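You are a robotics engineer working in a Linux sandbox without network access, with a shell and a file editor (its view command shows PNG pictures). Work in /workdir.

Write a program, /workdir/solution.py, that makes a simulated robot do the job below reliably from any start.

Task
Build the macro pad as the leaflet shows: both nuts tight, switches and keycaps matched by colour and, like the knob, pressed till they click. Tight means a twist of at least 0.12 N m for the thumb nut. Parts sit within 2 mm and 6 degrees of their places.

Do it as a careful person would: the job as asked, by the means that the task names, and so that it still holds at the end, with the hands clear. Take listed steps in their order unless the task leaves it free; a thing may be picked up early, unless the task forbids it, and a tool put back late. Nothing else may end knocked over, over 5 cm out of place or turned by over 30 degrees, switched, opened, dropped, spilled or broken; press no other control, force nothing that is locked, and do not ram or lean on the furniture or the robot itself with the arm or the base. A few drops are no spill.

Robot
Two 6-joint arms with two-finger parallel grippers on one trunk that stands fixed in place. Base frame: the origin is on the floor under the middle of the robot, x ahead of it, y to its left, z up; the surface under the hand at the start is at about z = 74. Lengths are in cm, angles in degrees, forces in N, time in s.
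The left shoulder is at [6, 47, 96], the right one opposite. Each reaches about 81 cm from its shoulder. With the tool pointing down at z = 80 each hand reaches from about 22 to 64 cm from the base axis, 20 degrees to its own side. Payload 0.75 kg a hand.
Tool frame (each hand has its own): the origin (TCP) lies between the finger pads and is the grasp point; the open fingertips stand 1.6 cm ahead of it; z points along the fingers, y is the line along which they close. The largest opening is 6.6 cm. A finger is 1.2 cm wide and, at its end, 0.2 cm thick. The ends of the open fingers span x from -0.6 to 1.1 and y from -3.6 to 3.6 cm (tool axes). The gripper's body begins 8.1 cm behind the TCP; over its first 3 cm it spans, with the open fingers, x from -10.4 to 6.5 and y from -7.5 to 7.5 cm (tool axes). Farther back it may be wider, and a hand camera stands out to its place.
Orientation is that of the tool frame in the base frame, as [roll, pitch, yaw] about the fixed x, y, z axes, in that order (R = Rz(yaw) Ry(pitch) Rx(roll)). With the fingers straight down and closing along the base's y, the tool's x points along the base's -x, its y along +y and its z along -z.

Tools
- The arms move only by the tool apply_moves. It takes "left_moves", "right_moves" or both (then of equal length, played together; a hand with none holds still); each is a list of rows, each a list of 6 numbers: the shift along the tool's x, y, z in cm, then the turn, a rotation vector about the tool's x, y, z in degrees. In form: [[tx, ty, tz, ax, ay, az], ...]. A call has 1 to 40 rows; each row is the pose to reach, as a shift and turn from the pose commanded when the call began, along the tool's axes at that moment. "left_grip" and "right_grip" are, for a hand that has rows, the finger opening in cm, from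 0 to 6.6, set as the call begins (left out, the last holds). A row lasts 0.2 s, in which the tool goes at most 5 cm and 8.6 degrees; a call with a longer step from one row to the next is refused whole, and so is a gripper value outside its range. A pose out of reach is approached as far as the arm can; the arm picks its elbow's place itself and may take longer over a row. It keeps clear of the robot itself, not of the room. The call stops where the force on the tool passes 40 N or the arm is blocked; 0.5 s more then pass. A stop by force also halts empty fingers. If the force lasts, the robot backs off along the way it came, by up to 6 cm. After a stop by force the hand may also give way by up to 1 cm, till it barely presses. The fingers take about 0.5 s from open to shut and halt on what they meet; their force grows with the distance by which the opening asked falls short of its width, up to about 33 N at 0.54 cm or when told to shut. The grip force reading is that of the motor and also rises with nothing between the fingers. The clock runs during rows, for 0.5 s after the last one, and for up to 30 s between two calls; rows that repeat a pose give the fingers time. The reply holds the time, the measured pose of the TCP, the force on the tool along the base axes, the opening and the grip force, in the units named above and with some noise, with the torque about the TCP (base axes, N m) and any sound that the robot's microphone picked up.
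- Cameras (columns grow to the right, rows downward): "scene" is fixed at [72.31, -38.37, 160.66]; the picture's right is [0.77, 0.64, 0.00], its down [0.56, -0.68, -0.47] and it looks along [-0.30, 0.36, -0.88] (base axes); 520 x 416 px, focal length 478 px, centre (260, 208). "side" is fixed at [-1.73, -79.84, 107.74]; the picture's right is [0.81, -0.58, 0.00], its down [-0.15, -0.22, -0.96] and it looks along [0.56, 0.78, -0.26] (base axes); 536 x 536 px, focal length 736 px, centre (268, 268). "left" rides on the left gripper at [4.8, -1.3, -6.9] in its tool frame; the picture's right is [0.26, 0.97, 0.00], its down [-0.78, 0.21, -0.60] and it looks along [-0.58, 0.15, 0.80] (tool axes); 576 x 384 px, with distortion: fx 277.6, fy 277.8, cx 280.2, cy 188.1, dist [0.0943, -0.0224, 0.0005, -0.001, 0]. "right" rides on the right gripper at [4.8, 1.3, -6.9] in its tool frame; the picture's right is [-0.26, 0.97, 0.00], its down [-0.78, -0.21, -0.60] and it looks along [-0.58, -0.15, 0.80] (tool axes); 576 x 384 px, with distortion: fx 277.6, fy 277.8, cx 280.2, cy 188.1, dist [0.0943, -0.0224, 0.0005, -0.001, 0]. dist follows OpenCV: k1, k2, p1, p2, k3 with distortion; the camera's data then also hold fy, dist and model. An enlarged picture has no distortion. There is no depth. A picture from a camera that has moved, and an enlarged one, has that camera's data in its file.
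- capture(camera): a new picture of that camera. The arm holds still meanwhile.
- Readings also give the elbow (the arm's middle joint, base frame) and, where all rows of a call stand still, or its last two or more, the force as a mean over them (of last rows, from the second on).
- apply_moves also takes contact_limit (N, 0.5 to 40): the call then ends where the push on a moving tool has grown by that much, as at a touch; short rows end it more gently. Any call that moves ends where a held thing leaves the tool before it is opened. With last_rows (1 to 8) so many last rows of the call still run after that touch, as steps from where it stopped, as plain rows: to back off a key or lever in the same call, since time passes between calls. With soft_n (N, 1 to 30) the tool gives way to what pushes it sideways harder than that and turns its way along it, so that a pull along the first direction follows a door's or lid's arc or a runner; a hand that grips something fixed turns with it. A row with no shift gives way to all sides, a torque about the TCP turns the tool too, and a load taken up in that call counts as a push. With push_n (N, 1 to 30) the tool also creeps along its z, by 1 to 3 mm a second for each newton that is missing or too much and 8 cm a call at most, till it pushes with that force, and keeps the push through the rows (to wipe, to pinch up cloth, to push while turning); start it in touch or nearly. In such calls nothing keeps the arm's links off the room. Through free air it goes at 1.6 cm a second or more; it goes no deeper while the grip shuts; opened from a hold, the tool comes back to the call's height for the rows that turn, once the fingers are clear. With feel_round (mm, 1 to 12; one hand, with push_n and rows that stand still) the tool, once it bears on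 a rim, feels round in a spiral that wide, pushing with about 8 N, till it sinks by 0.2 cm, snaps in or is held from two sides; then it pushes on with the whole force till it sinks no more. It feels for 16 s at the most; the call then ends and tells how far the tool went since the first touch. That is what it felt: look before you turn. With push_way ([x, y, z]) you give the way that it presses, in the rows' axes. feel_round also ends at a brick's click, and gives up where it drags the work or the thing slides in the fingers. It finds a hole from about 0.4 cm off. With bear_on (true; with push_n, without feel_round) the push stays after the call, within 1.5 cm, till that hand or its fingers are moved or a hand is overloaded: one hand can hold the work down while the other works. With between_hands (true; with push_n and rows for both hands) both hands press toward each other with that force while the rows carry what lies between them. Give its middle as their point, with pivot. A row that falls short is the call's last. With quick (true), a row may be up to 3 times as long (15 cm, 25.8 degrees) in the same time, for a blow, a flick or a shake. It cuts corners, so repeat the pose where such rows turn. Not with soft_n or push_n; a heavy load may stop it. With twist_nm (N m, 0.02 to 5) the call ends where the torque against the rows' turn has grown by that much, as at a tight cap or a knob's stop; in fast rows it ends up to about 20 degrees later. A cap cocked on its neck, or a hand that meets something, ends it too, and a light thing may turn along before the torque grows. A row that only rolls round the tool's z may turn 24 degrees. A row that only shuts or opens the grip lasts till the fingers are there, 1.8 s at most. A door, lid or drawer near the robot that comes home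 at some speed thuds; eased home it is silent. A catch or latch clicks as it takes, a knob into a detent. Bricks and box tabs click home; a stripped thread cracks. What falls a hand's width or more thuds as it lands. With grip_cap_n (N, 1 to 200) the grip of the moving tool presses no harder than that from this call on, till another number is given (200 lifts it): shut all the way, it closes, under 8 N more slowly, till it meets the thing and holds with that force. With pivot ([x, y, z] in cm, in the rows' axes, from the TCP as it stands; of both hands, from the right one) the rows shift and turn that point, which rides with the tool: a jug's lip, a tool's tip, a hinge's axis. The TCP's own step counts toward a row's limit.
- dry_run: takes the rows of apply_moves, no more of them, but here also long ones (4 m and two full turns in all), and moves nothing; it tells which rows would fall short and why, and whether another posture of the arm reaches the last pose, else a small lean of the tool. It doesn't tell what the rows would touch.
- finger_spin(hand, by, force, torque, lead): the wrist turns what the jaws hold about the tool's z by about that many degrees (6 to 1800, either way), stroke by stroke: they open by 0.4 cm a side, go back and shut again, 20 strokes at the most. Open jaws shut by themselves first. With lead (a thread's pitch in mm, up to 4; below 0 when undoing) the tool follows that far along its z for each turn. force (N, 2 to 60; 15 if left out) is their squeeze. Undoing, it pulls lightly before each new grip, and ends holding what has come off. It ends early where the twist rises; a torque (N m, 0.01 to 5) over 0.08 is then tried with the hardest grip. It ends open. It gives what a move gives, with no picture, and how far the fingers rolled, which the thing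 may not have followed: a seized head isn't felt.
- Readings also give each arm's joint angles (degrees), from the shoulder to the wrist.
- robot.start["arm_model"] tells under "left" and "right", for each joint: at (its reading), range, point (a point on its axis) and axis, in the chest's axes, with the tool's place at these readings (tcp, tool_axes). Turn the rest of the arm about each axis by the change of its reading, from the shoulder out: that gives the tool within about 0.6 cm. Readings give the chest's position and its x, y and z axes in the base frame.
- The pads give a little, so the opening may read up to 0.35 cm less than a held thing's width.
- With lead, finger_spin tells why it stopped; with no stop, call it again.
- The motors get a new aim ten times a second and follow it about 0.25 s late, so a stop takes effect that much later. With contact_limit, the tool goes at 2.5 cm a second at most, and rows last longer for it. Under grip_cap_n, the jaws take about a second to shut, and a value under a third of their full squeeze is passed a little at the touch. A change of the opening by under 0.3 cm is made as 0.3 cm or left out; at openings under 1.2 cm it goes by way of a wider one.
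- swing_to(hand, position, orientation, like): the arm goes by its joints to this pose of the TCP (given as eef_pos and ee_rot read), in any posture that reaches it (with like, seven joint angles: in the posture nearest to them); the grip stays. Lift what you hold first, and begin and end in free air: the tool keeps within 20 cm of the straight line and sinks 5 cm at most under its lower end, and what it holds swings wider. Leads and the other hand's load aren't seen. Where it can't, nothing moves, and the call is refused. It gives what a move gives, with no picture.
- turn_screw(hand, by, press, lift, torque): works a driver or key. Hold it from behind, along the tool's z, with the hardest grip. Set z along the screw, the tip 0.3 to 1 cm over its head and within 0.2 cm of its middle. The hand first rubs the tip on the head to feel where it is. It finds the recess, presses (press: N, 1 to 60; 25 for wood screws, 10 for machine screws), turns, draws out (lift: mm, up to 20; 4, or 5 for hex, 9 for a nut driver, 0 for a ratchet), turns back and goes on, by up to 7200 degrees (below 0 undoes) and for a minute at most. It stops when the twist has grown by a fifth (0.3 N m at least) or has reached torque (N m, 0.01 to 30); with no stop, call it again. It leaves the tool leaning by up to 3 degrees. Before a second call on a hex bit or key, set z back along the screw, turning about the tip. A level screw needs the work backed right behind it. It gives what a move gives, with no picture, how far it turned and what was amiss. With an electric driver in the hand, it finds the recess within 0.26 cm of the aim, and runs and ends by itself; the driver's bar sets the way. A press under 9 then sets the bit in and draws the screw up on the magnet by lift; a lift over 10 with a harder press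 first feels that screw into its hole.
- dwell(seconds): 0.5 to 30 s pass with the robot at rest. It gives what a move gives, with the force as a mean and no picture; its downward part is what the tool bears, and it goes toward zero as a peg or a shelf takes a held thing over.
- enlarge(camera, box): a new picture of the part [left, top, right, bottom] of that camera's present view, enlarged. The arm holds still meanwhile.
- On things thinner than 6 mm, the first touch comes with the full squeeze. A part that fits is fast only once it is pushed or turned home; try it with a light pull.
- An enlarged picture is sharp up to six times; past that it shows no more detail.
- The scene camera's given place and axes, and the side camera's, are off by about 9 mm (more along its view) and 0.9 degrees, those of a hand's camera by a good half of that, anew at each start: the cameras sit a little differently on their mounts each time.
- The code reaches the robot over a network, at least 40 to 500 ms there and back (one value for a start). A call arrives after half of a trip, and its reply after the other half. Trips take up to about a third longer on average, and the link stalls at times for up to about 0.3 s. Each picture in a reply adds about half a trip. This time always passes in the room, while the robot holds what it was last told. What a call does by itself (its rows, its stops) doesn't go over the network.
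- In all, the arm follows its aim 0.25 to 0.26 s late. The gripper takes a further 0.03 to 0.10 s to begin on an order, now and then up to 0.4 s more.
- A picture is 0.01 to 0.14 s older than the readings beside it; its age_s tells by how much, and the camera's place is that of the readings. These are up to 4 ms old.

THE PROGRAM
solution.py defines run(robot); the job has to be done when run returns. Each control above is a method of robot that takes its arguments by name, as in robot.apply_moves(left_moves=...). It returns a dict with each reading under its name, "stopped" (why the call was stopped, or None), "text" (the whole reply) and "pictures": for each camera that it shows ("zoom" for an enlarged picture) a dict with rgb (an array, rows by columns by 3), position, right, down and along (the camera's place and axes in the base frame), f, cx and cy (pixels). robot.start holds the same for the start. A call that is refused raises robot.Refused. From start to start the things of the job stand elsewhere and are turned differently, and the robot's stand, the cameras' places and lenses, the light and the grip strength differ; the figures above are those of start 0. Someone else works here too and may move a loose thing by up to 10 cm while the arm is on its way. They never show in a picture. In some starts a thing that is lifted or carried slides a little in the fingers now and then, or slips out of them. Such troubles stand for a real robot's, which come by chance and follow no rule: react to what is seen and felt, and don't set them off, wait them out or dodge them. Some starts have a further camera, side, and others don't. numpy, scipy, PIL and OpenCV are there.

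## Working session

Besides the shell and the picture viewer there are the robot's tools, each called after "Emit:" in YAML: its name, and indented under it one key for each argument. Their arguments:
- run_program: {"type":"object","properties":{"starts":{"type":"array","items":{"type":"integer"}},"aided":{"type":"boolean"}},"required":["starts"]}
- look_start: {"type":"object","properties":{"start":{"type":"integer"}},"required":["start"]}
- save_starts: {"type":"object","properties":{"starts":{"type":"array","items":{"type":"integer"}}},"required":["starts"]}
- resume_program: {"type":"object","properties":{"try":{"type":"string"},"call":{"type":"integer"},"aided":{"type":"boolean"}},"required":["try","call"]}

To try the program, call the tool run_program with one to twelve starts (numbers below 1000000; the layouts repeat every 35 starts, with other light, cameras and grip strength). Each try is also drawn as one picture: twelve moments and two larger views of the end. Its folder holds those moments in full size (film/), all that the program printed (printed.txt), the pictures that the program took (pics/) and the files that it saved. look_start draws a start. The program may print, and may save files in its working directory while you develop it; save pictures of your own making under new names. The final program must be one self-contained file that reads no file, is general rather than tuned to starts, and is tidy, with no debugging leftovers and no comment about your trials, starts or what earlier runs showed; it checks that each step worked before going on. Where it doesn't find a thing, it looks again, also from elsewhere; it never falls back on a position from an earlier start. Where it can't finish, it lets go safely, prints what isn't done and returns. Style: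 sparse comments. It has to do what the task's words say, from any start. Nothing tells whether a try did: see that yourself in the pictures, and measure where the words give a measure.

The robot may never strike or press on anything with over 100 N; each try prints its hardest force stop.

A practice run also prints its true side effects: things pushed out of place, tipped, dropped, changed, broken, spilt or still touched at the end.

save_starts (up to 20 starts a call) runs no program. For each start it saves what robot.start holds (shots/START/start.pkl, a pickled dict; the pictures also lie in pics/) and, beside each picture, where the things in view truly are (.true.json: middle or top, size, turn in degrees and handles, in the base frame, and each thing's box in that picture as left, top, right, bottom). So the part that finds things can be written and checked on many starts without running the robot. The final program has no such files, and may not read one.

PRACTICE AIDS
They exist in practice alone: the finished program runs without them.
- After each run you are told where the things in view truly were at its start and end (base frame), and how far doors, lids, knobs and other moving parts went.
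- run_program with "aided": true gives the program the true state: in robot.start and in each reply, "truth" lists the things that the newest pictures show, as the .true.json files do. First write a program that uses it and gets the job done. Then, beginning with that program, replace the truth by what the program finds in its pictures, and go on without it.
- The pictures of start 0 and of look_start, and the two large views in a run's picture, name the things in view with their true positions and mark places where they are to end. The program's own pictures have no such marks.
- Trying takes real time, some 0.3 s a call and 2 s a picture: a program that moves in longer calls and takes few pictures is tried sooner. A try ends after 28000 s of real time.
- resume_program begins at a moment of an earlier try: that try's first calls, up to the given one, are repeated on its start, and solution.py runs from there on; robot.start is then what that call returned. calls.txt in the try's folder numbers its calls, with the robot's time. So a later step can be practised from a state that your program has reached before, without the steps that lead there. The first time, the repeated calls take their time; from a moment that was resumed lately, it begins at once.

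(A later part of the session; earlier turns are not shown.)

```bash
cd /workdir && cat src/d_arm.py src/e_world.py src/f_move.py
```

```text
# ---------------------------------------------------------------- the arms

AXES = (2, 1, 1, 2, 1, 2)
LINKS = ((0, 0, 0), (0, 0, 0), (5.955, 0, 30), (0, 0, 30), (0, 0, 0), (0, 0, 0))
HAND = 20.0
LOWEST, HIGHEST = np.array([-120, -95, 22, -100, 12, -168.0]), np.array([120, 67.5, 165, 100, 120, 168.0])
PLAY = np.array([0.28, 0.68, 0.3, 0.05, 0.03, 0.25])
GIVE = np.array([0, 0.2, 0.2, 0, 0, 0])
MOUNT = {'left': frame((4.8, -1.3, -6.9), turn((-31.15, -24.0, 72.5))),
         'right': frame((4.8, 1.3, -6.9), turn((-25.66, -33.42, 100.83)))}
DOWN = np.diag([-1.0, 1.0, -1.0, 1.0])


class Trouble(Exception):
    pass


def check(reply):
    if reply['stopped'] or 'out of reach' in reply['text']:
        raise Trouble(reply['stopped'] or 'the arm does not get there')


def downward(point, yaw=0.0, lean=0.0):
    """A tool pose; at yaw 0 the camera is on the side of -x and a lean points the fingers toward +x."""
    return frame(point, turn((0, 0, yaw)) @ turn((0, -lean, 0))) @ DOWN


def loads(q):
    """How each of three flex terms bends the joints."""
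    a = np.radians(q)
    upper, fore = np.sin(a[1] + 0.196), np.sin(a[1] + a[2])
    hand = fore * np.cos(a[4]) + np.cos(a[1] + a[2]) * np.sin(a[4]) * np.cos(a[3])
    out = np.zeros((6, 3))
    out[1, 0], out[2, 1], out[4, 2] = upper + 0.6 * fore + 0.15 * hand, fore + 0.3 * hand, hand
    return out


def sag(q):
    return np.array([0, -0.9 * loads(q)[1, 0], -0.55, 0, 0, 0])


class Arm:
    """One arm. Poses are true ones: errors holds its joint offsets, flex and camera mount."""

    def __init__(self, robot, state, hand):
        self.robot, self.state, self.hand = robot, state, hand
        side = 1 if hand == 'right' else -1
        self.signs = np.array([side, 1, 1, side, 1, side])
        self.shoulder = np.array([6.0, -47.0 * side, 96.0])
        self.lens = state['pictures'][hand]
        self.errors, self.lag, self.white = np.zeros(15), np.zeros(6), np.zeros(2)
        self.parked = self.clicked = False

    def call(self, name, **arguments):
        reply = getattr(self.robot, name)(**arguments)
        self.state.update(reply)
        heard = ' '.join(line for line in reply['text'].splitlines() if line.startswith('heard'))
        self.clicked = (self.clicked or 'snap' in heard or 'click' in heard) and 'pop' not in heard
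        return reply

    def reading(self, name):
        return np.array(self.state[f'{self.hand}_{name}'], float)

    def chain(self, q):
        frames = [frame(self.shoulder)]
        for axis, link, angle in zip(AXES, LINKS, q * self.signs):
            frames.append(frames[-1] @ frame(link, turn(np.eye(3)[axis] * angle)))
        return frames[1:] + [frames[-1] @ frame((0, 0, HAND))]

    def rates(self, frames, pose):
        """Shift and turn of a pose that rides on the hand, in its own axes, per degree of each joint."""
        axes = np.array([F[:3, k] for F, k in zip(frames, AXES)]) * self.signs[:, None]
        levers = pose[:3, 3] - np.array([F[:3, 3] for F in frames[:6]])
        return np.c_[np.radians(np.cross(axes, levers)) @ pose[:3, :3], axes @ pose[:3, :3]].T

    def joints(self):
        """The joint readings, sharpened by the finer reading of the TCP."""
        q = np.delete(self.reading('joint angles'), 2)
        frames = self.chain(q)
        read = frame(self.reading('eef_pos'), Rotation.from_euler('xyz', self.reading('ee_rot'), True).as_matrix())
        weight = np.array([5, 5, 5, 1, 1, 1.0])
        A = np.r_[self.rates(frames, frames[-1]) * weight[:, None], np.eye(6)]
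        return q + np.linalg.lstsq(A, np.r_[gap(frames[-1], read) * weight, np.zeros(6)], rcond=None)[0]

    def bend(self, q):
        return self.errors[:6] + loads(q) @ self.errors[6:9]

    def tool(self, q=None):
        q = self.joints() if q is None else q
        return self.chain(q + self.bend(q))[-1]

    def mount(self):
        return MOUNT[self.hand] @ step(self.errors[9:])

    def solve(self, pose):
        """Joint readings that put the tool at a pose; None if it is out of reach."""
        wrist = pose[:3, 3] - HAND * pose[:3, 2] - self.shoulder
        out, upper, fore = np.hypot(*wrist[:2]), norm(LINKS[2]), norm(LINKS[3])
        cosine = (wrist @ wrist - upper ** 2 - fore ** 2) / (2 * upper * fore)
        if abs(cosine) >= 1:
            return None
        elbow, kink = np.arccos(cosine), np.arctan2(LINKS[2][0], LINKS[2][2])
        rise = np.arctan2(out, wrist[2]) - np.arctan2(fore * np.sin(elbow), upper + fore * cosine)
        q = np.degrees([np.arctan2(wrist[1], wrist[0]), rise - kink, elbow + kink])
        W = (turn((0, 0, q[0])) @ turn((0, q[1] + q[2], 0))).T @ pose[:3, :3]
        q = np.r_[q, np.degrees([np.arctan2(W[1, 2], W[0, 2]), np.arccos(np.clip(W[2, 2], -1, 1)),
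                                 np.arctan2(W[2, 1], -W[2, 0])])] * self.signs
        q = q - self.bend(q - self.bend(q))
        return q if np.all((q > LOWEST) & (q < HIGHEST)) else None

    def bearing(self, point):
        return np.degrees(np.arctan2(point[1] - self.shoulder[1], point[0] - self.shoulder[0]))

    def reach(self, spots):
        return np.abs(spots - planar(self.shoulder))

    def vantage(self, point, distance, yaw, slant):
        """The tool's pose from which a point shows above the fingers."""
        ray = turn((0, 0, self.bearing(point))) @ turn((0, -slant, 0)) @ -UP
        down = unit(np.cross(ray, turn((0, 0, yaw))[:, 1]))
        camera = frame(point - distance * ray, np.c_[np.cross(down, ray), down, ray] @ turn((-23.7, 0, 0)))
        return camera @ inv(self.mount())

    def play(self, path, grip=None, hold=0, loaded=False, **options):
        """Run the joints through a path, one row each, aiming ahead by their sag and friction."""
        before = last = self.joints()
        start, rows, way = self.chain(before + sag(before) + self.lag)[-1], [], np.zeros(6)
        for q in path:
            way, last = np.clip(way + (q - last) / 0.12, -1, 1), q
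            aim = q + sag(q) + PLAY * way
            rows.append(gap(start, self.chain(aim)[-1]).tolist())
        count = int(max(norm(rows[0][:3]) / 2.5, norm(rows[0][3:]) / 8.4)) + 1
        rows[:1] = np.linspace(np.zeros(6), rows[0], min(count, 6) + 1)[1:].tolist()
        options[f'{self.hand}_moves'] = rows + rows[-1:] * hold
        if grip is not None:
            options[f'{self.hand}_grip'] = float(np.clip(grip, 0, 6.6))
        reply = self.call('apply_moves', **options)
        now = self.joints()
        lag = aim - now - sag(now)
        due = np.where(np.abs(now - before) > 0.5, PLAY * way, np.clip(lag, -PLAY, PLAY))
        self.lag = due if reply['stopped'] else lag if loaded else due + np.clip(0.6 * (lag - due), -0.25, 0.25)
        return reply

    def stay(self, grip=None, rows=1, **options):
        options[f'{self.hand}_moves'] = [[0.0] * 6] * rows
        if grip is not None:
            options[f'{self.hand}_grip'] = float(np.clip(grip, 0, 6.6))
        return self.call('apply_moves', **options)

    def lean(self, force):
        """Bear down harder by a force, straight, through the give of the shoulder and the elbow."""
        q = self.joints()
        frames = self.chain(q)
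        sink = frames[-1][2, :3] @ self.rates(frames, frames[-1])[:3]
        first = q + sag(q) + self.lag
        aim = first - GIVE * np.degrees(sink) / 100 * force
        hop = gap(self.chain(first)[-1], self.chain(aim)[-1])
        reply = self.call('apply_moves', **{f'{self.hand}_moves': [(hop * s).tolist() for s in (0.33, 0.67, 1, 1)]})
        now = self.joints()
        self.lag = -sag(now) if reply['stopped'] else aim - now - sag(now)
        return reply

    def line(self, start, end, pace=2.0):
        """Joints along the straight line between two poses."""
        hop = gap(start, end)
        path = [self.solve(start @ step(hop * s)) for s in easing(max(norm(hop[:3]) / pace, norm(hop[3:]) / 5))]
        if path[-1] is None:
            raise Trouble(f'the {self.hand} hand cannot reach {end[:3, 3].round(1)}')
        return [q for q in path if q is not None]

    def slide(self, pose, pace=2.0, **options):
        return self.follow(self.line(self.tool(), pose, pace), **options)

    def follow(self, path, **options):
        for k in range(0, len(path), 34):
            reply = self.play(path[k:k + 34], **options)
            if reply['stopped']:
                break
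        return reply

    def miss(self, pose, point):
        """Where a point of the tool has yet to go, in base axes, and the turn that is left."""
        here = self.tool() @ frame(point)
        return apply(pose, point) - here[:3, 3], gap(here, pose)[3:]

    def nudge(self, pose, point, drop, **options):
        """One step: down, and sideways onto a pose by the wrist, which sticks least, unless that is far off."""
        q, (off, twist) = self.joints(), self.miss(pose, point)
        frames = self.chain(q + self.bend(q))
        here = frames[-1] @ frame(point)
        J = self.rates(frames, here)
        J[:3] = here[:3, :3] @ J[:3]
        if norm(off[:2]) > 0.3 or norm(twist[:2]) > 1.3:
            change = np.linalg.solve(J, np.r_[off[:2], -drop, twist])
        else:
            weight = np.array([30, 30, 0, 1, 1, 3])
            change = np.linalg.solve(J, np.r_[0, 0, -drop, 0, 0, 0])
            change[3:] += np.linalg.lstsq(J[:, 3:] * weight[:, None], np.r_[off, twist] * weight, rcond=None)[0]
        check(self.play([q + change * 0.6, q + change], **options))

    def settle(self, pose, point=(PAD_X, 0, TIP_Z), side=0.1, height=0.2):
        for _ in range(4):
            off, twist = self.miss(pose, point)
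            if norm(off[:2]) < side and abs(off[2]) < height and norm(twist[:2]) < 1.3 and abs(twist[2]) < 0.6:
                break
            if off[2] < -height and self.reading('wrist_force')[2] > 11:
                break
            self.nudge(pose, point, -off[2] * (abs(off[2]) > height))

    def sink(self, pose, point=(PAD_X, 0, TIP_Z), near=0.08):
        """Step down to a pose, or till something bears the tool; how far above the pose it ends."""
        height, extra, free = -self.miss(pose, point)[0][2], 0.0, 3.0
        for _ in range(16):
            if height < near:
                break
            self.nudge(pose, point, min(height, 0.22) + extra, loaded=True)
            before, height = height, -self.miss(pose, point)[0][2]
            force = self.reading('wrist_force')[2]
            if before - height < 0.08:
                if force > free + 3:
                    break
                extra += 0.07
        return height


def easing(need):
    """Shares of the way for rows that start and end gently and are at most 1 / need long."""
    count = int(np.ceil(need)) + 3
    speed = np.minimum(np.minimum(np.arange(1, count + 1) / 2, np.arange(count, 0, -1) ** 1.5 / 6), 1)
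    return np.cumsum(speed) / speed.sum()


# ---------------------------------------------------------------- where things are, and how the arms err

RESTING, PROPPED = np.array([5, 5, 0.03, 0.2, 0.2, 60]), np.array([5, 5, 2, 15, 15, 60])
ERRORS = np.r_[[2.5] * 6, [0.5] * 3, [0.5] * 3, [0.5] * 3]
ROUND = ('nut', 'knob')
LARGE = ('case', 'board', 'plate')
MIDDLE = 0.6 * UP


class Thing:
    def __init__(self, kind, pose, colour=None, spread=RESTING):
        self.kind, self.pose, self.colour = kind, pose, colour
        self.rest, self.spread, self.shape, self.score = pose, spread, SHAPES[kind], 0.0
        self.tints, self.failures = [], []

    def __str__(self):
        return f'{self.colour} {self.kind}' if self.colour else self.kind

    @property
    def place(self):
        return self.pose[:3, 3]

    @property
    def middle(self):
        return apply(self.pose, MIDDLE)

    @property
    def spot(self):
        return planar(self.middle if self.tipped else self.place)

    @property
    def tipped(self):
        return tilt_of(self.pose) > 30 and self.kind not in LARGE

    @property
    def half(self):
        return -self.shape.points[:, :2].min(0)

    @property
    def heights(self):
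        return apply(self.pose, self.shape.points)[:, 2]

    def margin(self, spots):
        return margin(spots, self.spot, np.exp(1j * np.radians(yaw_of(self.pose))), self.half)

    def distance(self, points):
        return self.shape.distance(apply(inv(self.pose), points)).min()

    def rim(self):
        ring = oblong(*self.half[[0, 0, 1, 1]] * (-1, 1, -1, 1), 0)
        count = int(self.half.max()) + 1
        return planar(apply(self.pose, np.linspace(ring, np.roll(ring, 1, 0), count, endpoint=False))).ravel()


class View(Picture):
    """An enlarged picture of a hand camera, of the given width in cm about a point."""

    def __init__(self, arm, point=None, width=None, box=None):
        if box is None:
            lens = arm.lens
            x, y, z = apply(inv(arm.tool() @ arm.mount()), point)
            square_radius = min((x * x + y * y) / z ** 2, 2)
            bulge = 1 + lens['dist'][0] * square_radius + lens['dist'][1] * square_radius ** 2
            whole = np.array(lens['rgb'].shape[1::-1])
            size = whole * np.clip(lens['f'] * width / z / whole[0], 1 / 6, 1)
            centre = lens['f'] * bulge * np.array([x, y]) / z + (lens['cx'], lens['cy'])
            corner = np.clip(centre - size / 2, 0, whole - size)
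            box = np.r_[corner, corner + size]
        super().__init__(arm.call('enlarge', camera=arm.hand, box=[int(v) for v in box])['pictures']['zoom'])
        self.arm, self.q, self.opening = arm, arm.joints(), float(arm.reading('width'))
        self.blockers = [(finger_shape(self.opening, 0.06), inv(arm.mount()))]

    def camera(self):
        return self.arm.tool(self.q) @ self.arm.mount()

    def local(self, pose):
        return inv(self.camera()) @ pose

    def ground(self, pixel, height=TABLE):
        camera = self.camera()
        ray = self.ray(pixel) @ camera[:3, :3].T
        return camera[:3, 3] + ray * (height - camera[2, 3]) / np.minimum(ray[..., 2:], -0.05)


class World:
    """Fits the arms' errors and the things' poses to all sightings at once."""

    def __init__(self, arms):
        self.arms, self.sightings = arms, []

    def note(self, view, thing, found):
        """A thing of None stands for the fingers of the hand that took the view."""
        noise = np.diag(np.square([0.025, 0.025, 0.025, 0.1, 0.1, 0.1]))
        sight = found.pose[:3, 3] @ found.pose[:3, :3]
        small = thing is not None and thing.kind not in LARGE
        noise[:3, :3] += np.outer(sight, sight) * (0.012 if small else 0.003) ** 2
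        if small:
            noise[3:, 3:] += np.diag(np.square([1, 1, 500 if thing.kind in ROUND else 0.5]))
        weight = np.linalg.solve(np.eye(6) + found.info @ noise, found.info)
        self.sightings.append((view.arm, view.q, thing, found.pose, weight))

    def move(self, thing, pose):
        """The thing is at a new pose; its earlier sightings stay with a copy."""
        former = copy.copy(thing)
        self.sightings = [(*s[:2], former, *s[3:]) if s[2] is thing else s for s in self.sightings]
        thing.pose = thing.rest = pose if thing.spread is PROPPED else flat(*pose[:2, 3], thing.rest[2, 3], yaw_of(pose))

    def update(self, view, thing, found):
        """Add a sighting. If it does not agree with the earlier ones, the thing has moved."""
        self.note(view, thing, found)
        self.adjust()
        miss = gap(view.local(thing.pose), found.pose)
        if miss @ self.sightings[-1][4] @ miss > 25:
            self.sightings.pop()
            self.move(thing, view.camera() @ found.pose)
            self.note(view, thing, found)
            self.adjust(3)

    def adjust(self, rounds=2):
        things = list({id(s[2]): s[2] for s in self.sightings if s[2] is not None}.values())
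        slots = {id(thing): 30 + 6 * k for k, thing in enumerate(things)}
        stiff = 1 / np.concatenate([ERRORS, ERRORS, *(thing.spread for thing in things)]) ** 2
        for _ in range(rounds):
            H = np.diag(stiff)
            push = stiff * np.concatenate([-arm.errors for arm in self.arms] + [gap(t.pose, t.rest) for t in things])
            for arm, q, thing, seen, weight in self.sightings:
                J, columns = np.zeros((6, 15)), 15 * self.arms.index(arm) + np.arange(15)
                due = inv(arm.mount())
                if thing is not None:
                    frames = arm.chain(q + arm.bend(q))
                    due = due @ inv(frames[-1]) @ thing.pose
                    J[:, :6] = -arm.rates(frames, thing.pose)
                    J[:, 6:9] = J[:, :6] @ loads(q)
                    J, columns = np.c_[J, np.eye(6)], np.r_[columns, slots[id(thing)] + np.arange(6)]
                back = due[:3, :3].T
                J[:3, 9:12] = J[3:, 12:15] = -back
                J[:3, 12:15] = -back @ np.radians(np.cross(np.eye(3), due[:3, 3])).T
                miss = gap(due, seen)
                weight = weight / (1 + miss @ weight @ miss / 25) ** 0.75
                H[np.ix_(columns, columns)] += J.T @ weight @ J
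                push[columns] += J.T @ weight @ miss
            change = np.linalg.solve(H, push)
            for k, arm in enumerate(self.arms):
                arm.errors = arm.errors + change[15 * k:15 * k + 15]
            for thing in things:
                thing.pose = thing.pose @ step(change[slots[id(thing)]:][:6])


# ---------------------------------------------------------------- moving about

BODY = np.array([(x, y, -7.5) for x in (-2.8, 2.8) for y in (-7.6, 0, 7.6)]
                + [(x, y, z) for x, z in ((-12.2, -11), (-10.8, -8), (5.5, -6.5), (6.5, -8.1)) for y in (-2.5, 2.5)])
# Balls (centre, radius) that the controller keeps clear of the robot's stand.
GUARDS = np.array([(x, side * y, z, r) for x, y, z, r in ((-0.7, 2.2, -4, 5.2), (0.3, 6, -8, 3)) for side in (-1, 1)])
STAND_X, STAND_Z = 17.0, 84.3
LEAFLET_SLOPE, LEAFLET_TOP = 0.42, 103.0


def finger_points(opening):
    return np.array([(PAD_X - 0.07 * h + x * (0.5 + 0.28 * h), side * (opening / 2 + y * (0.18 + 0.45 * h)), TIP_Z - h)
                     for side in (-1, 1) for h in (0, 0.6, 1.2, 2.2, 4) for x in (-1, 0, 1) for y in (0, 1)])


class Mover:
    def __init__(self, robot):
        self.state = dict(robot.start)
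        self.arms = self.builder, self.helper = Arm(robot, self.state, 'left'), Arm(robot, self.state, 'right')
        self.world = World(self.arms)
        self.loose, self.hints, self.filled = [], [], []
        self.pad = self.tray = self.held = self.holder = None
        self.leaflet, self.stage, self.searches, self.nuts = 56.0, 0, 0, [None, None]

    def things(self):
        return self.loose + [self.pad] * (self.pad is not None)

    def overreach(self, pose):
        """How far the hand's body would stand in the leaflet."""
        x, _, z = apply(pose, BODY).T
        return (x + 1 - self.leaflet - LEAFLET_SLOPE * (z - TABLE) - 3 * np.maximum(z - LEAFLET_TOP, 0)).max()

    def usable(self, arm, pose):
        q = arm.solve(pose)
        if q is None or q[2] < 36 or abs(q[5]) > 160 or self.overreach(pose) > 0:
            return False
        x, _, z = apply(pose, np.r_[GUARDS[:, :3], BODY]).T
        clearance = np.hypot(np.maximum(x - STAND_X, 0), np.maximum(z - STAND_Z, 0))
        return np.all(clearance > np.r_[GUARDS[:, 3], [0.3] * len(BODY)]) and z.min() > TABLE + 1.5

    def room(self, pose, opening, but=None):
        """The least distance between the hand and the things."""
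        points = apply(pose, np.r_[finger_points(opening), BODY])
        near = [t for t in self.things() if t is not but and t.margin(planar(points)).min() < 1.5]
        return min([t.distance(points) for t in near] + [1.5])

    def level(self, poses):
        """The height of the TCP at which the hand and its load pass over everything along these poses."""
        points = np.r_[finger_points(6.6 * (self.held is None))[::5], BODY]
        if self.held is not None:
            points = np.r_[points, apply(self.held.grasp, self.held.shape.points)]
        points = np.array([apply(pose, points) - (0, 0, pose[2, 3]) for pose in poses])
        skyline = np.full(points.shape[:2], TABLE + (1.7 if self.held else 4.0))
        for thing in self.things():
            skyline = np.maximum(skyline, thing.heights.max() * (thing.margin(planar(points)) < 3))
        return (skyline + 1.1 - points[..., 2]).max()

    def travel(self, arm, goal, grip=None):
        """Up, across and down to a pose, with the other arm out of the way."""
        for other in self.arms:
            if other is not arm and not other.parked:
                self.park(other)
        arm.parked = False
        self.cross(arm, goal, grip)

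    def park(self, arm):
        self.cross(arm, downward((26, np.sign(arm.shoulder[1]) * 40, 98)))
        arm.parked = True

    def cross(self, arm, goal, grip=None):
        start, first, last = arm.tool(), arm.joints(), arm.solve(goal)
        if last is None:
            raise Trouble(f'the {arm.hand} hand cannot reach {goal[:3, 3].round(1)}')
        level = self.level([arm.tool(q) for q in np.linspace(first, last, 30)])
        rise, sink = (max(level - pose[2, 3], 0) for pose in (start, goal))
        up = arm.line(start, lifted(start, rise)) if rise > 0.3 else [first]
        down = arm.line(lifted(goal, sink), goal) if sink > 0.3 else [last]
        marks = [arm.tool(q) for q in np.linspace(up[-1], down[0], 9)]
        hops = np.array([gap(a, b) for a, b in zip(marks, marks[1:])])
        need = 8 * max(np.linalg.norm(hops[:, :3], axis=1).max() / 3, np.linalg.norm(hops[:, 3:], axis=1).max() / 6)
        allowed, across = max(self.overreach(marks[0]), self.overreach(marks[-1]), 0), []
        for share in easing(need):
            q = up[-1] + (down[0] - up[-1]) * share
            pose = arm.tool(q)
            pose[2, 3] = marks[0][2, 3] + (marks[-1][2, 3] - marks[0][2, 3]) * share
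            pose[0, 3] -= max(self.overreach(pose) - allowed, 0)
            mended = arm.solve(pose)
            across.append(q if mended is None else mended)
        check(arm.follow(up + across + down, grip=grip))

    def view_from_above(self, arm, point, distance, yaw=0.0, **framing):
        """A view as steep as the arm can manage; None if it cannot get one."""
        for slant in range(12, 60, 4):
            pose = arm.vantage(point, distance, yaw, slant)
            if self.usable(arm, pose):
                self.travel(arm, pose, None if self.held else 6.6)
                return View(arm, point, **framing)
        return None
```

```bash
cd /workdir && cat src/g_find.py
```

```text
# ---------------------------------------------------------------- finding the parts

COLOURS = {'red': (0.81, -0.07), 'orange': (0.42, -0.6), 'yellow': (0.08, -0.78), 'green': (-0.57, -0.43),
           'blue': (-0.54, 0.41), 'purple': (0.3, 0.61), 'pink': (0.31, 0.18)}
LILAC, BRASS = np.array([0.085, 0.25]), (0.2, -0.6)
STOCK = {'switch': 7, 'cap': 7, 'nut': 2, 'knob': 1}
SKINS = {kind: np.vstack([square(half, z, cut=half * cut) for half, z in rings for cut in (0.3, 0.6, 0.9)])
         for kind, rings in (('switch', ((0.45, 1.15), (0.53, 1.15), (0.65, 1.03), (0.72, 0.9), (0.75, 0.74))),
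                             ('cap', ((0.3, 1.15), (0.55, 1.15), (0.76, 0.95), (0.82, 0.7), (0.82, 0.03), (0.34, 0.03))),
                             ('housing', ((0.2, 0), (0.45, 0), (0.7, 0.2), (0.7, 0.38))))}
SKINS.update({kind: np.vstack([circle(r, z) for r, z in ((0.6, 0.05), (radius, 0.3), (radius, 0.75), (0.6, top))])
              for kind, radius, top in (('nut', 0.89, 1.0), ('knob', 0.95, 1.55))})
BORES = {'nut': (0.37, 1.0), 'knob': (0.39, 1.55)}
TUMBLING = (0.5, 0.5, 0.5, 15, 15, 15)
SURVEYS = ([(x, y) for k, y in enumerate((-30, -12, 6, 24, 42)) for x in (26, 38.5, 51, 63)[::1 - 2 * (k % 2)]],
           [(x, y) for k, y in enumerate((33, 15, -3, -21, -39)) for x in (23, 33, 45, 57, 66)[::1 - 2 * (k % 2)]])
GRID = np.stack([*np.mgrid[16:74:0.25, -44:56:0.25], np.full((232, 400), TABLE)], -1)


def tone(rgb):
    """Red and blue against green, whatever the brightness."""
    level = np.log(np.float32(rgb) + 8)
    return level[..., ::2] - level[..., 1:2]


def tones(view, pose, points):
    pixels = view.project(apply(pose, points))
    return tone(view.read(pixels[None], view.rgb)[0]) - view.arm.white


def skin(view, kind, pose, points):
    """The colours at those of a part's points that are in sight."""
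    points = apply(pose, points)
    shown = ~hidden(points, [(SHAPES[kind], pose), *view.blockers], 0.06)
    return view.read(view.project(points)[None], view.rgb)[0], shown


def tint_of(view, kind, pose):
    """Judged by the bright and vivid spots: glare washes out some, and shaded ones take on the table's colour."""
    rgb, shown = skin(view, kind, pose, SKINS[kind])
    rgb = rgb[shown if shown.sum() > 9 else ...]
    samples = tone(rgb) - view.arm.white
    return np.average(samples, 0, (np.maximum(samples @ unit(np.median(samples, 0)), 0.001) * (rgb.max(1) + 1.0)) ** 4)


def likeness(view, kind, colour, pose):
    """The share of a part's surface that has the colour it should have."""
    votes = []
    for name, due in [(kind, BRASS if kind == 'nut' else COLOURS.get(colour))] + [('housing', None)] * (kind == 'switch'):
        rgb, shown = skin(view, kind, pose, SKINS[name])
        samples = planar(tone(rgb) - view.arm.white)[shown]
        ratio = samples / planar(due or (1, 0))
        votes += list(np.abs(samples) < 0.33 if due is None else (np.abs(ratio) > 0.3) & (np.abs(np.angle(ratio)) < 0.7))
    return np.mean(votes or [0])


def unlikeness(tint, colour):
    ratio = np.log(planar(tint) / planar(COLOURS[colour]) + 1e-6)
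    return np.hypot(0.35 * ratio.real, ratio.imag)


def agreement(view, kind, pose):
    """How well the colours of the board or the plate lie as they should; about 1 at best."""
    if kind == 'board':
        marks = [(np.vstack([oblong(-x, x, -y, y, 0.5) for x in (0.1, 2.6, 5) for y in (0.3, 0.6)]), 'green', 1),
                 (np.vstack([oblong(-x, x, -y, y, 0.5) for x, y in ((6, 1), (6, 2), (1, 3.3), (4.5, 3.3))]), 'green', -1),
                 (circle(0.5, 1.17, ENCODER, 8), 'green', -0.7)]
    else:
        marks = [(square(0.9, 0.5, at, 0.9 * 0.6), colour, 1 / 7) for colour, at in SEATS.items()]
    return sum(weight * np.clip(tones(view, pose, points) @ unit(COLOURS[colour]) / 0.2, 0, 1).mean()
               for points, colour, weight in marks)


def mosaic(views):
    """The table from above: its tones and brightness, and where it has been seen."""
    shade, light, best = np.zeros(GRID.shape[:2] + (2,)), np.zeros(GRID.shape[:2]), np.ones(GRID.shape[:2])
    for view in views:
        pixels = view.project(apply(inv(view.camera()), GRID))
        outward = np.abs(2 * pixels / view.size - 1).max(-1)
        rgb, use = view.read(pixels, cv2.blur(view.rgb, (3, 3))), outward < best
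        shade[use], light[use], best[use] = tone(rgb[use]) - view.arm.white, rgb[use].mean(-1), outward[use]
    return shade, light, best < 1


def patches(kind, views, limit):
    """Places where the colour of a large part covers about its area, the likeliest first."""
    shade, light, seen = mosaic(views)
    red, blue = shade[..., 0], shade[..., 1]
    framed = cv2.dilate(np.uint8((red < -0.15) & (blue > 0.15)), np.ones((65, 65))) > 0
    mask, area = {'case': ((blue > 0.1) & (red > 0) & (red < 0.3), 110),
                  'board': ((red < -0.1) & (blue < -0.12), 48),
                  'plate': ((np.hypot(red, blue) < 0.08) & (light > 0.9 * np.median(light[seen])) & framed, 45)}[kind]
    mask = np.float32(mask & seen & (GRID[..., 0] < limit))
    distance = np.hypot(*np.mgrid[-12:12.1:0.25, -12:12.1:0.25])
    inner, outer = (cv2.filter2D(mask, -1, np.float32(np.clip((r - distance) / 3, 0, 1)), borderType=0) / 16 / area
                    for r in (9, 12))
    merit = np.minimum(inner, 2 - inner) - (outer - inner)
    places = []
    for _ in range(4):
        best = GRID[np.unravel_index(np.argmax(merit), merit.shape)]
        merit[np.linalg.norm(GRID - best, axis=-1) < 8] = -9
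        places.append(best)
    return places


def end_for_end(view, shape, pose):
    """How much better a part fits when turned by half a turn."""
    this, other = (fit(view, shape, pose @ flat(0, 0, 0, angle), [0.001] * 6, 0.05, spacing=1.5).score for angle in (0, 180))
    return other - this


def blobs(view):
    """Pixels where something of a small part's size differs from its surroundings."""
    shrink = view.f / norm(view.ground(view.c) - view.camera()[:3, 3]) / 8
    lab = cv2.resize(view.lab, None, fx=1 / shrink, fy=1 / shrink, interpolation=cv2.INTER_AREA)
    coded = np.clip(lab * (2, 1.5, 1.5) + (0, 128, 128), 0, 255).astype(np.uint8)
    odd = np.linalg.norm((coded - cv2.medianBlur(coded, 37).astype(np.float32)) / (2.5, 1.5, 1.5), axis=2)
    odd = cv2.GaussianBlur(np.minimum(odd, 25), (0, 0), 4)
    rows, columns = np.nonzero((odd >= cv2.dilate(odd, np.ones((9, 9)))) & (odd > 9))
    pixels = (np.c_[columns, rows] + 0.5) * shrink - 0.5
    return pixels[view.inside(pixels, 8 * shrink)]


def identify(view, point, radius):
    """The kind of small part that fits best when stood near a point, and the fit."""
    fits = {}
    for kind in STOCK:
        poses = [view.local(flat(*point, yaw)) for yaw in ((0,) if kind in ROUND else range(0, 90, 15))]
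        found = search(view, SHAPES[kind], poses, radius, (0.5, 0.5, 0.25, 1, 1, 10), 0.06, 2)[0]
        seen = apply(found.pose, SHAPES[kind].points)
        shown = view.inside(view.project(seen)) & ~hidden(seen, view.blockers)
        found.score *= min(1, shown.mean() / 0.8)
        fits[kind] = found
    return max(fits.items(), key=lambda item: item[1].score)


def tumbled(view, kind, middle, radius, spins=(0,), grain=0.06):
    """Fits of a small part that may lie any way up near a point, the best first."""
    poses = [view.local(frame(middle, turn((0, 0, heading)) @ turn((tilt, 0, 0)) @ turn((0, 0, spin))) @ frame(-MIDDLE))
             for tilt in (0, 25, 50, 75, 98, 118, 140, 160, 180)
             for spin in (spins if tilt % 180 and kind not in ROUND else (0,))
             for heading in range(0, 360 if tilt % 180 else 1 if kind in ROUND else 90, 15)]
    fits = search(view, SHAPES[kind], poses, radius, TUMBLING, grain, 10)
    rise = (view.camera() @ fits[0].pose)[2, 2]
    if kind in ROUND and abs(rise) > 0.8:
        radius, height = BORES[kind]
        flip = frame(height * UP, turn((180, 0, 0)))
        upright = fits[0].pose @ flip if rise < 0 else fits[0].pose
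        bore = fit(view, Shape().paint(circle(radius, height)), upright, [0.03] * 6, 0.04, spacing=2)
        fits = [Fit(upright @ flip if bore.score > 0.5 else upright, fits[0].info, fits[0].score)]
    return fits


class Finder(Mover):
    def find_fingers(self, arm):
        """Learn how the camera sits on the hand."""
        for opening in (5.0, 2.0):
            arm.stay(opening, 4)
            view, pose = View(arm, apply(arm.tool(), (PAD_X, 0, 0.7)), opening + 3.5), inv(arm.mount())
            view.blockers = []
            poses = [frame(pose[:3, 3] * depth, pose) for depth in np.linspace(0.85, 1.15, 7)]
            found = search(view, finger_shape(view.opening), poses if opening > 3 else [pose],
                           1.5 if opening > 3 else 0.3, (0.5, 0.5, 0.5, 0.6, 0.6, 0.6), 0.07)[0]
            if found.score > 0.6:
                self.world.note(view, None, found)
                self.world.adjust(3)

    def survey(self, spots, yaw=0.0):
        views = [self.view_from_above(self.builder if y > -1 else self.helper, np.array([x, y, TABLE]), 37, yaw,
                                      box=(184, 0, 376, 128)) for x, y in spots]
        return [view for view in views if view is not None]

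    def sight(self, view, thing, radius, turns=(0,), depths=(1,), shifts=(0,), blockers=()):
        """Fit a large part near where it is thought to be."""
        poses = [view.local(frame((shift.real, shift.imag, 0)) @ thing.pose @ flat(0, 0, 0, angle))
                 for shift in shifts for angle in turns]
        poses = [frame(pose[:3, 3] * depth, pose) for pose in poses for depth in depths]
        spread = (2, 2, 2, 12, 12, 8) if thing.spread is PROPPED or len(depths) > 1 else (1, 1, 0.3, 1, 1, 5)
        grain = 0.2 if len(poses) > 9 else 0.1
        fits = search(view, thing.shape, poses, radius, spread, grain, 3 + len(poses) // 12, blockers)
        if len(turns) > 9 and thing.kind != 'case':
            fits += [fit(view, thing.shape, f.pose @ flat(0, 0, 0, 180), spread, 0.3, blockers) for f in fits]
        found = max(fits, key=lambda f: f.score + (0 if thing.kind == 'case' else 0.4 * agreement(view, thing.kind, f.pose)))
        if found.score < 0.7 and len(depths) > 1:
            poses = [frame(found.pose[:3, 3] * depth, found.pose @ flat(0, 0, 0, angle))
                     for depth in np.linspace(0.88, 1.12, 9) for angle in (-3, 0, 3)]
            found = max(found, search(view, thing.shape, poses, 1.5, spread, 0.12, 4, blockers)[0], key=lambda f: f.score)
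        found = fit(view, thing.shape, found.pose, spread, 0.15, blockers, spacing=3)
        if len(turns) > 9 and thing.kind == 'case' and end_for_end(view, thing.shape, found.pose) > 0:
            found = fit(view, thing.shape, found.pose @ flat(0, 0, 0, 180), spread, 0.15, blockers, spacing=3)
        return found if found.score > 0.52 and found.count > 150 else None

    def seek(self, thing, distance=0.0):
        """Search all round for a large part, within some distance of where it was."""
        shifts = (0,) if distance == 0 else np.r_[0, distance * 0.75 * np.exp(2j * np.pi * np.arange(6) / 6)]
        if thing.spread is PROPPED:
            self.world.move(thing, flat(*thing.place[:2], TABLE + 1))
        for arm, yaw in ((self.builder, 0), (self.builder, -50), (self.helper, 0)):
            view = self.view_from_above(arm, thing.place, 36, yaw, width=28 + 1.6 * distance)
            found = view and self.sight(view, thing, 4.5, range(0, 180, 9), (1,) if distance else (0.93, 1, 1.07), shifts)
            if found:
                self.world.move(thing, view.camera() @ found.pose)
                self.world.note(view, thing, found)
                self.world.adjust(4)
                return True
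            if distance == 0:
                break
        return False

    def circle_round(self, arm, thing, angles):
        """Look at a large part from several sides: this calibrates the arm and tells the part's ends apart."""
        fits = []
        for angle, distance in angles:
            view = self.view_from_above(arm, thing.place, distance, arm.bearing(thing.place) + angle, width=23)
            found = view and self.sight(view, thing, 4.0, (-6, 0, 6), (0.95, 1, 1.05))
            if found:
                self.world.note(view, thing, found)
                self.world.adjust(4)
                fits.append((view, found))
        if fits and thing.kind == 'case':
            if sum(end_for_end(view, thing.shape, found.pose) for view, found in fits) > 0:
                self.world.move(thing, thing.pose @ flat(0, 0, 0, 180))
            floor = np.vstack([circle(1.8, FLOOR, (x, 0)) for x in (-3, 0, 3)])
            arm.white = arm.white + np.median([tones(v, f.pose, floor) for v, f in fits], (0, 1)) - LILAC
        return bool(fits)

    def find_large(self, kind, views):
        for attempt in range(2):
            for place in patches(kind, views, 66 if kind == 'case' else self.leaflet - 1.5):
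                thing = Thing(kind, frame(place + (0, 0, kind != 'case')), spread=RESTING if kind == 'case' else PROPPED)
                if self.seek(thing) and self.circle_round(self.builder, thing, ((-45, 26), (45, 26))):
                    return thing
            views = self.survey(SURVEYS[1 - attempt], 25)
        raise Trouble(f'the {kind} is not to be found')

    def find_leaflet(self, views):
        shade, light, seen = mosaic(views)
        paper = seen & (np.linalg.norm(shade, axis=-1) < 0.06) & (light > 50)
        rows = np.flatnonzero(cv2.blur(np.float32(paper), (120, 3), borderType=0).max(1) > 0.6)
        rows = rows[GRID[rows, 0, 0] > 52]
        self.leaflet = GRID[rows[0], 0, 0] if len(rows) else 62.0

    def printed(self, view, point):
        """Whether something seen near the leaflet is only a picture on it."""
        ring = tones(view, view.local(frame(point)), circle(2.2, 0))
        usual = np.median(ring, 0)
        plain = np.mean(np.linalg.norm(ring - usual, axis=1) < 0.07) > 0.5
        return point[0] > self.leaflet - 0.5 and (not plain or not 0.07 < norm(usual) < 0.4 or usual[1] > 0.1)

    def enter(self, view, kind, found):
        """The small part that a fit shows, as a known or a new thing, with the fit turned to suit it."""
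        pose, tint = view.camera() @ found.pose, tint_of(view, kind, found.pose) if kind not in ROUND else None
        near = [t for t in self.loose if t.kind not in LARGE and abs(t.spot - planar(pose[:3, 3])) < 1.6]
        same = (t for t in near if t.kind == kind and t.spread is RESTING and (tint is None or unlikeness(tint, t.colour) < 0.55))
        thing = next(same, None) or Thing(kind, flat(*pose[:2, 3], TABLE, yaw_of(pose)))
        self.loose = [t for t in self.loose if t not in near] + [thing]
        thing.score = max(thing.score, found.score)
        if tint is not None:
            thing.tints.append(tint)
            thing.colour = min(COLOURS, key=lambda colour: unlikeness(np.mean(thing.tints, 0), colour))
        angle = yaw_of(thing.pose) - yaw_of(pose)
        return thing, found.turned(angle if kind in ROUND else 90 * round(angle / 90))

    def oddities(self, view):
        """Places on the open table where a small part may lie."""
        points = view.ground(blobs(view), TABLE + 0.7) - (0, 0, 0.7)
        return [point for point in points if not self.printed(view, point)
                and all(t.margin(planar(point)) > 0.2 for t in self.things() if t.kind in LARGE)]

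    def scan(self, views):
        for view in views:
            for point in self.oddities(view):
                kind, found = identify(view, point, 0.6)
                if found.score > (0.5 if kind == 'knob' else 0.58):
                    self.world.note(view, *self.enter(view, kind, found))
        self.world.adjust(3)

    def stray(self, view, kind, colour, middle, radius, grain=0.06):
        """The best fit of a loose part that may lie any way up near a point, and is no other part."""
        taken = [apply(self.pad.pose @ seat, MIDDLE) for seat in self.filled]
        taken += [t.middle for t in self.loose if t.score > 0.64 and (t.kind, t.colour) != (kind, colour)]
        if not view.known and self.pad.margin(planar(middle)) < radius + 2:
            base = fit(view, self.pad.shape, view.local(self.pad.pose), (0.2, 0.2, 0.2, 0.5, 0.5, 1), 0.35).pose
            view.known, view.maps = [(self.pad.shape.joined(BENEATH, np.eye(4)), base)], {}
        fits = tumbled(view, kind, middle, radius, (0, 30, 60) if self.pad.margin(planar(middle)) < 1 else (0,), grain)
        shrink = 0.05 * view.f / norm(fits[0].pose[:3, 3])
        known = known_edges(view, shrink)
        for found in fits:
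            pose = view.camera() @ found.pose
            points, explained = apply(pose, SHAPES[kind].points), known[cells(view, SHAPES[kind], found.pose, shrink, 1)]
            found.score *= min(1, 1.35 - explained.sum() / (len(explained) + 1), 0.25 + likeness(view, kind, colour, found.pose))
            airy = min(points[:, 2].min() - TABLE, *(t.distance(points) for t in [self.tray, *self.things()]))
            if airy > 0.9 or any(norm(apply(pose, MIDDLE) - other) < 0.9 for other in taken):
                found.score = 0.0
        return max(fits, key=lambda f: f.score)

    def rested(self, view, kind, found):
        """The pose that a fit shows, set on the table unless the part lies on something else."""
        camera = view.camera()
        pose = camera @ found.pose
        middle = apply(pose, MIDDLE)
        low = apply(pose, SHAPES[kind].points)[:, 2].min() - TABLE
        if low > 0.45 and any(t.margin(planar(middle)) < 0.9 for t in [self.tray, *self.things()] if t.kind not in STOCK):
            return pose
        if kind in ROUND and abs(pose[2, 2]) > 0.93:
            pose = frame(middle, turn((180 * (pose[2, 2] < 0), 0, 0))) @ frame(-MIDDLE)
            low = apply(pose, SHAPES[kind].points)[:, 2].min() - TABLE
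        sight = middle - camera[:3, 3]
        return frame(-sight * low / sight[2]) @ pose

    def hunt(self, kind, colour, views):
        """Look for a part that may have tumbled: on the pad, and where these views show something unknown."""
        places = [(view, point + 0.7 * UP, 0.8) for view in views for point in self.oddities(view)
                  if all(abs(t.spot - planar(point)) > 1 for t in self.loose if t.score > 0.64)]
        for x in (-5.2, 0, 5.2):
            view = self.view_from_above(self.builder, apply(self.pad.pose, (x, 0, DECK)), 22, self.builder.bearing(self.pad.place),
                                        width=15)
            places += [(view, apply(self.pad.pose, (x, y, DECK + 0.7)), 2.6) for y in (-2, 2) if view]
        leads = [(view, self.stray(view, kind, colour, point, radius, 0.08)) for view, point, radius in places]
        seen, best = [], (0.53, None, None)
        for view, found in sorted(leads, key=lambda lead: -lead[1].score):
            middle = apply(self.rested(view, kind, found), MIDDLE)
            if found.score < 0.42 or len(seen) > 3 or best[0] > 0.64:
                break
            if all(norm(middle - other) > 1.2 for other in seen):
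                seen.append(middle)
                arm = self.builder if middle[1] > -1 else self.helper
                view = self.view_from_above(arm, middle, 17, arm.bearing(middle), width=8)
                if view:
                    found = self.stray(view, kind, colour, middle, 1.3)
                    best = max(best, (found.score, view, found), key=lambda option: option[0])
        if best[1]:
            self.loose.append(Thing(kind, self.rested(best[1], kind, best[2]), colour, PROPPED))

    def sight_pad(self, view, radius=1.0, turns=(0,), blockers=()):
        """Fit the pad anew; the latest look tells best where it is for the hand in this posture."""
        held = [(self.held.shape, inv(view.arm.mount()) @ self.held.grasp)] if self.held else []
        found = self.sight(view, self.pad, radius, turns, blockers=[*held, *blockers])
        if found:
            self.world.move(self.pad, view.camera() @ found.pose)
            self.world.update(view, self.pad, found)
        return found

    def find_all(self, again):
        if again:
            self.pad, self.loose = None, []
        for arm in self.arms:
            self.park(arm)
            self.find_fingers(arm)
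        views = self.survey(SURVEYS[0])
        self.pad = self.find_large('case', views)
        self.circle_round(self.helper, self.pad, ((-40, 36), (-60, 26), (20, 26)))
        self.find_leaflet(views)
        self.loose = [self.find_large(kind, views) for kind in ('plate', 'board')]
        self.tray = Thing('tray', flat(*self.loose[0].place[:2], TABLE, yaw_of(self.loose[0].pose)))
        self.scan(views)
        if any(len({t.colour or t for t in self.loose if t.kind == kind}) < count for kind, count in STOCK.items()):
            self.scan(self.survey(SURVEYS[1], 25))
```

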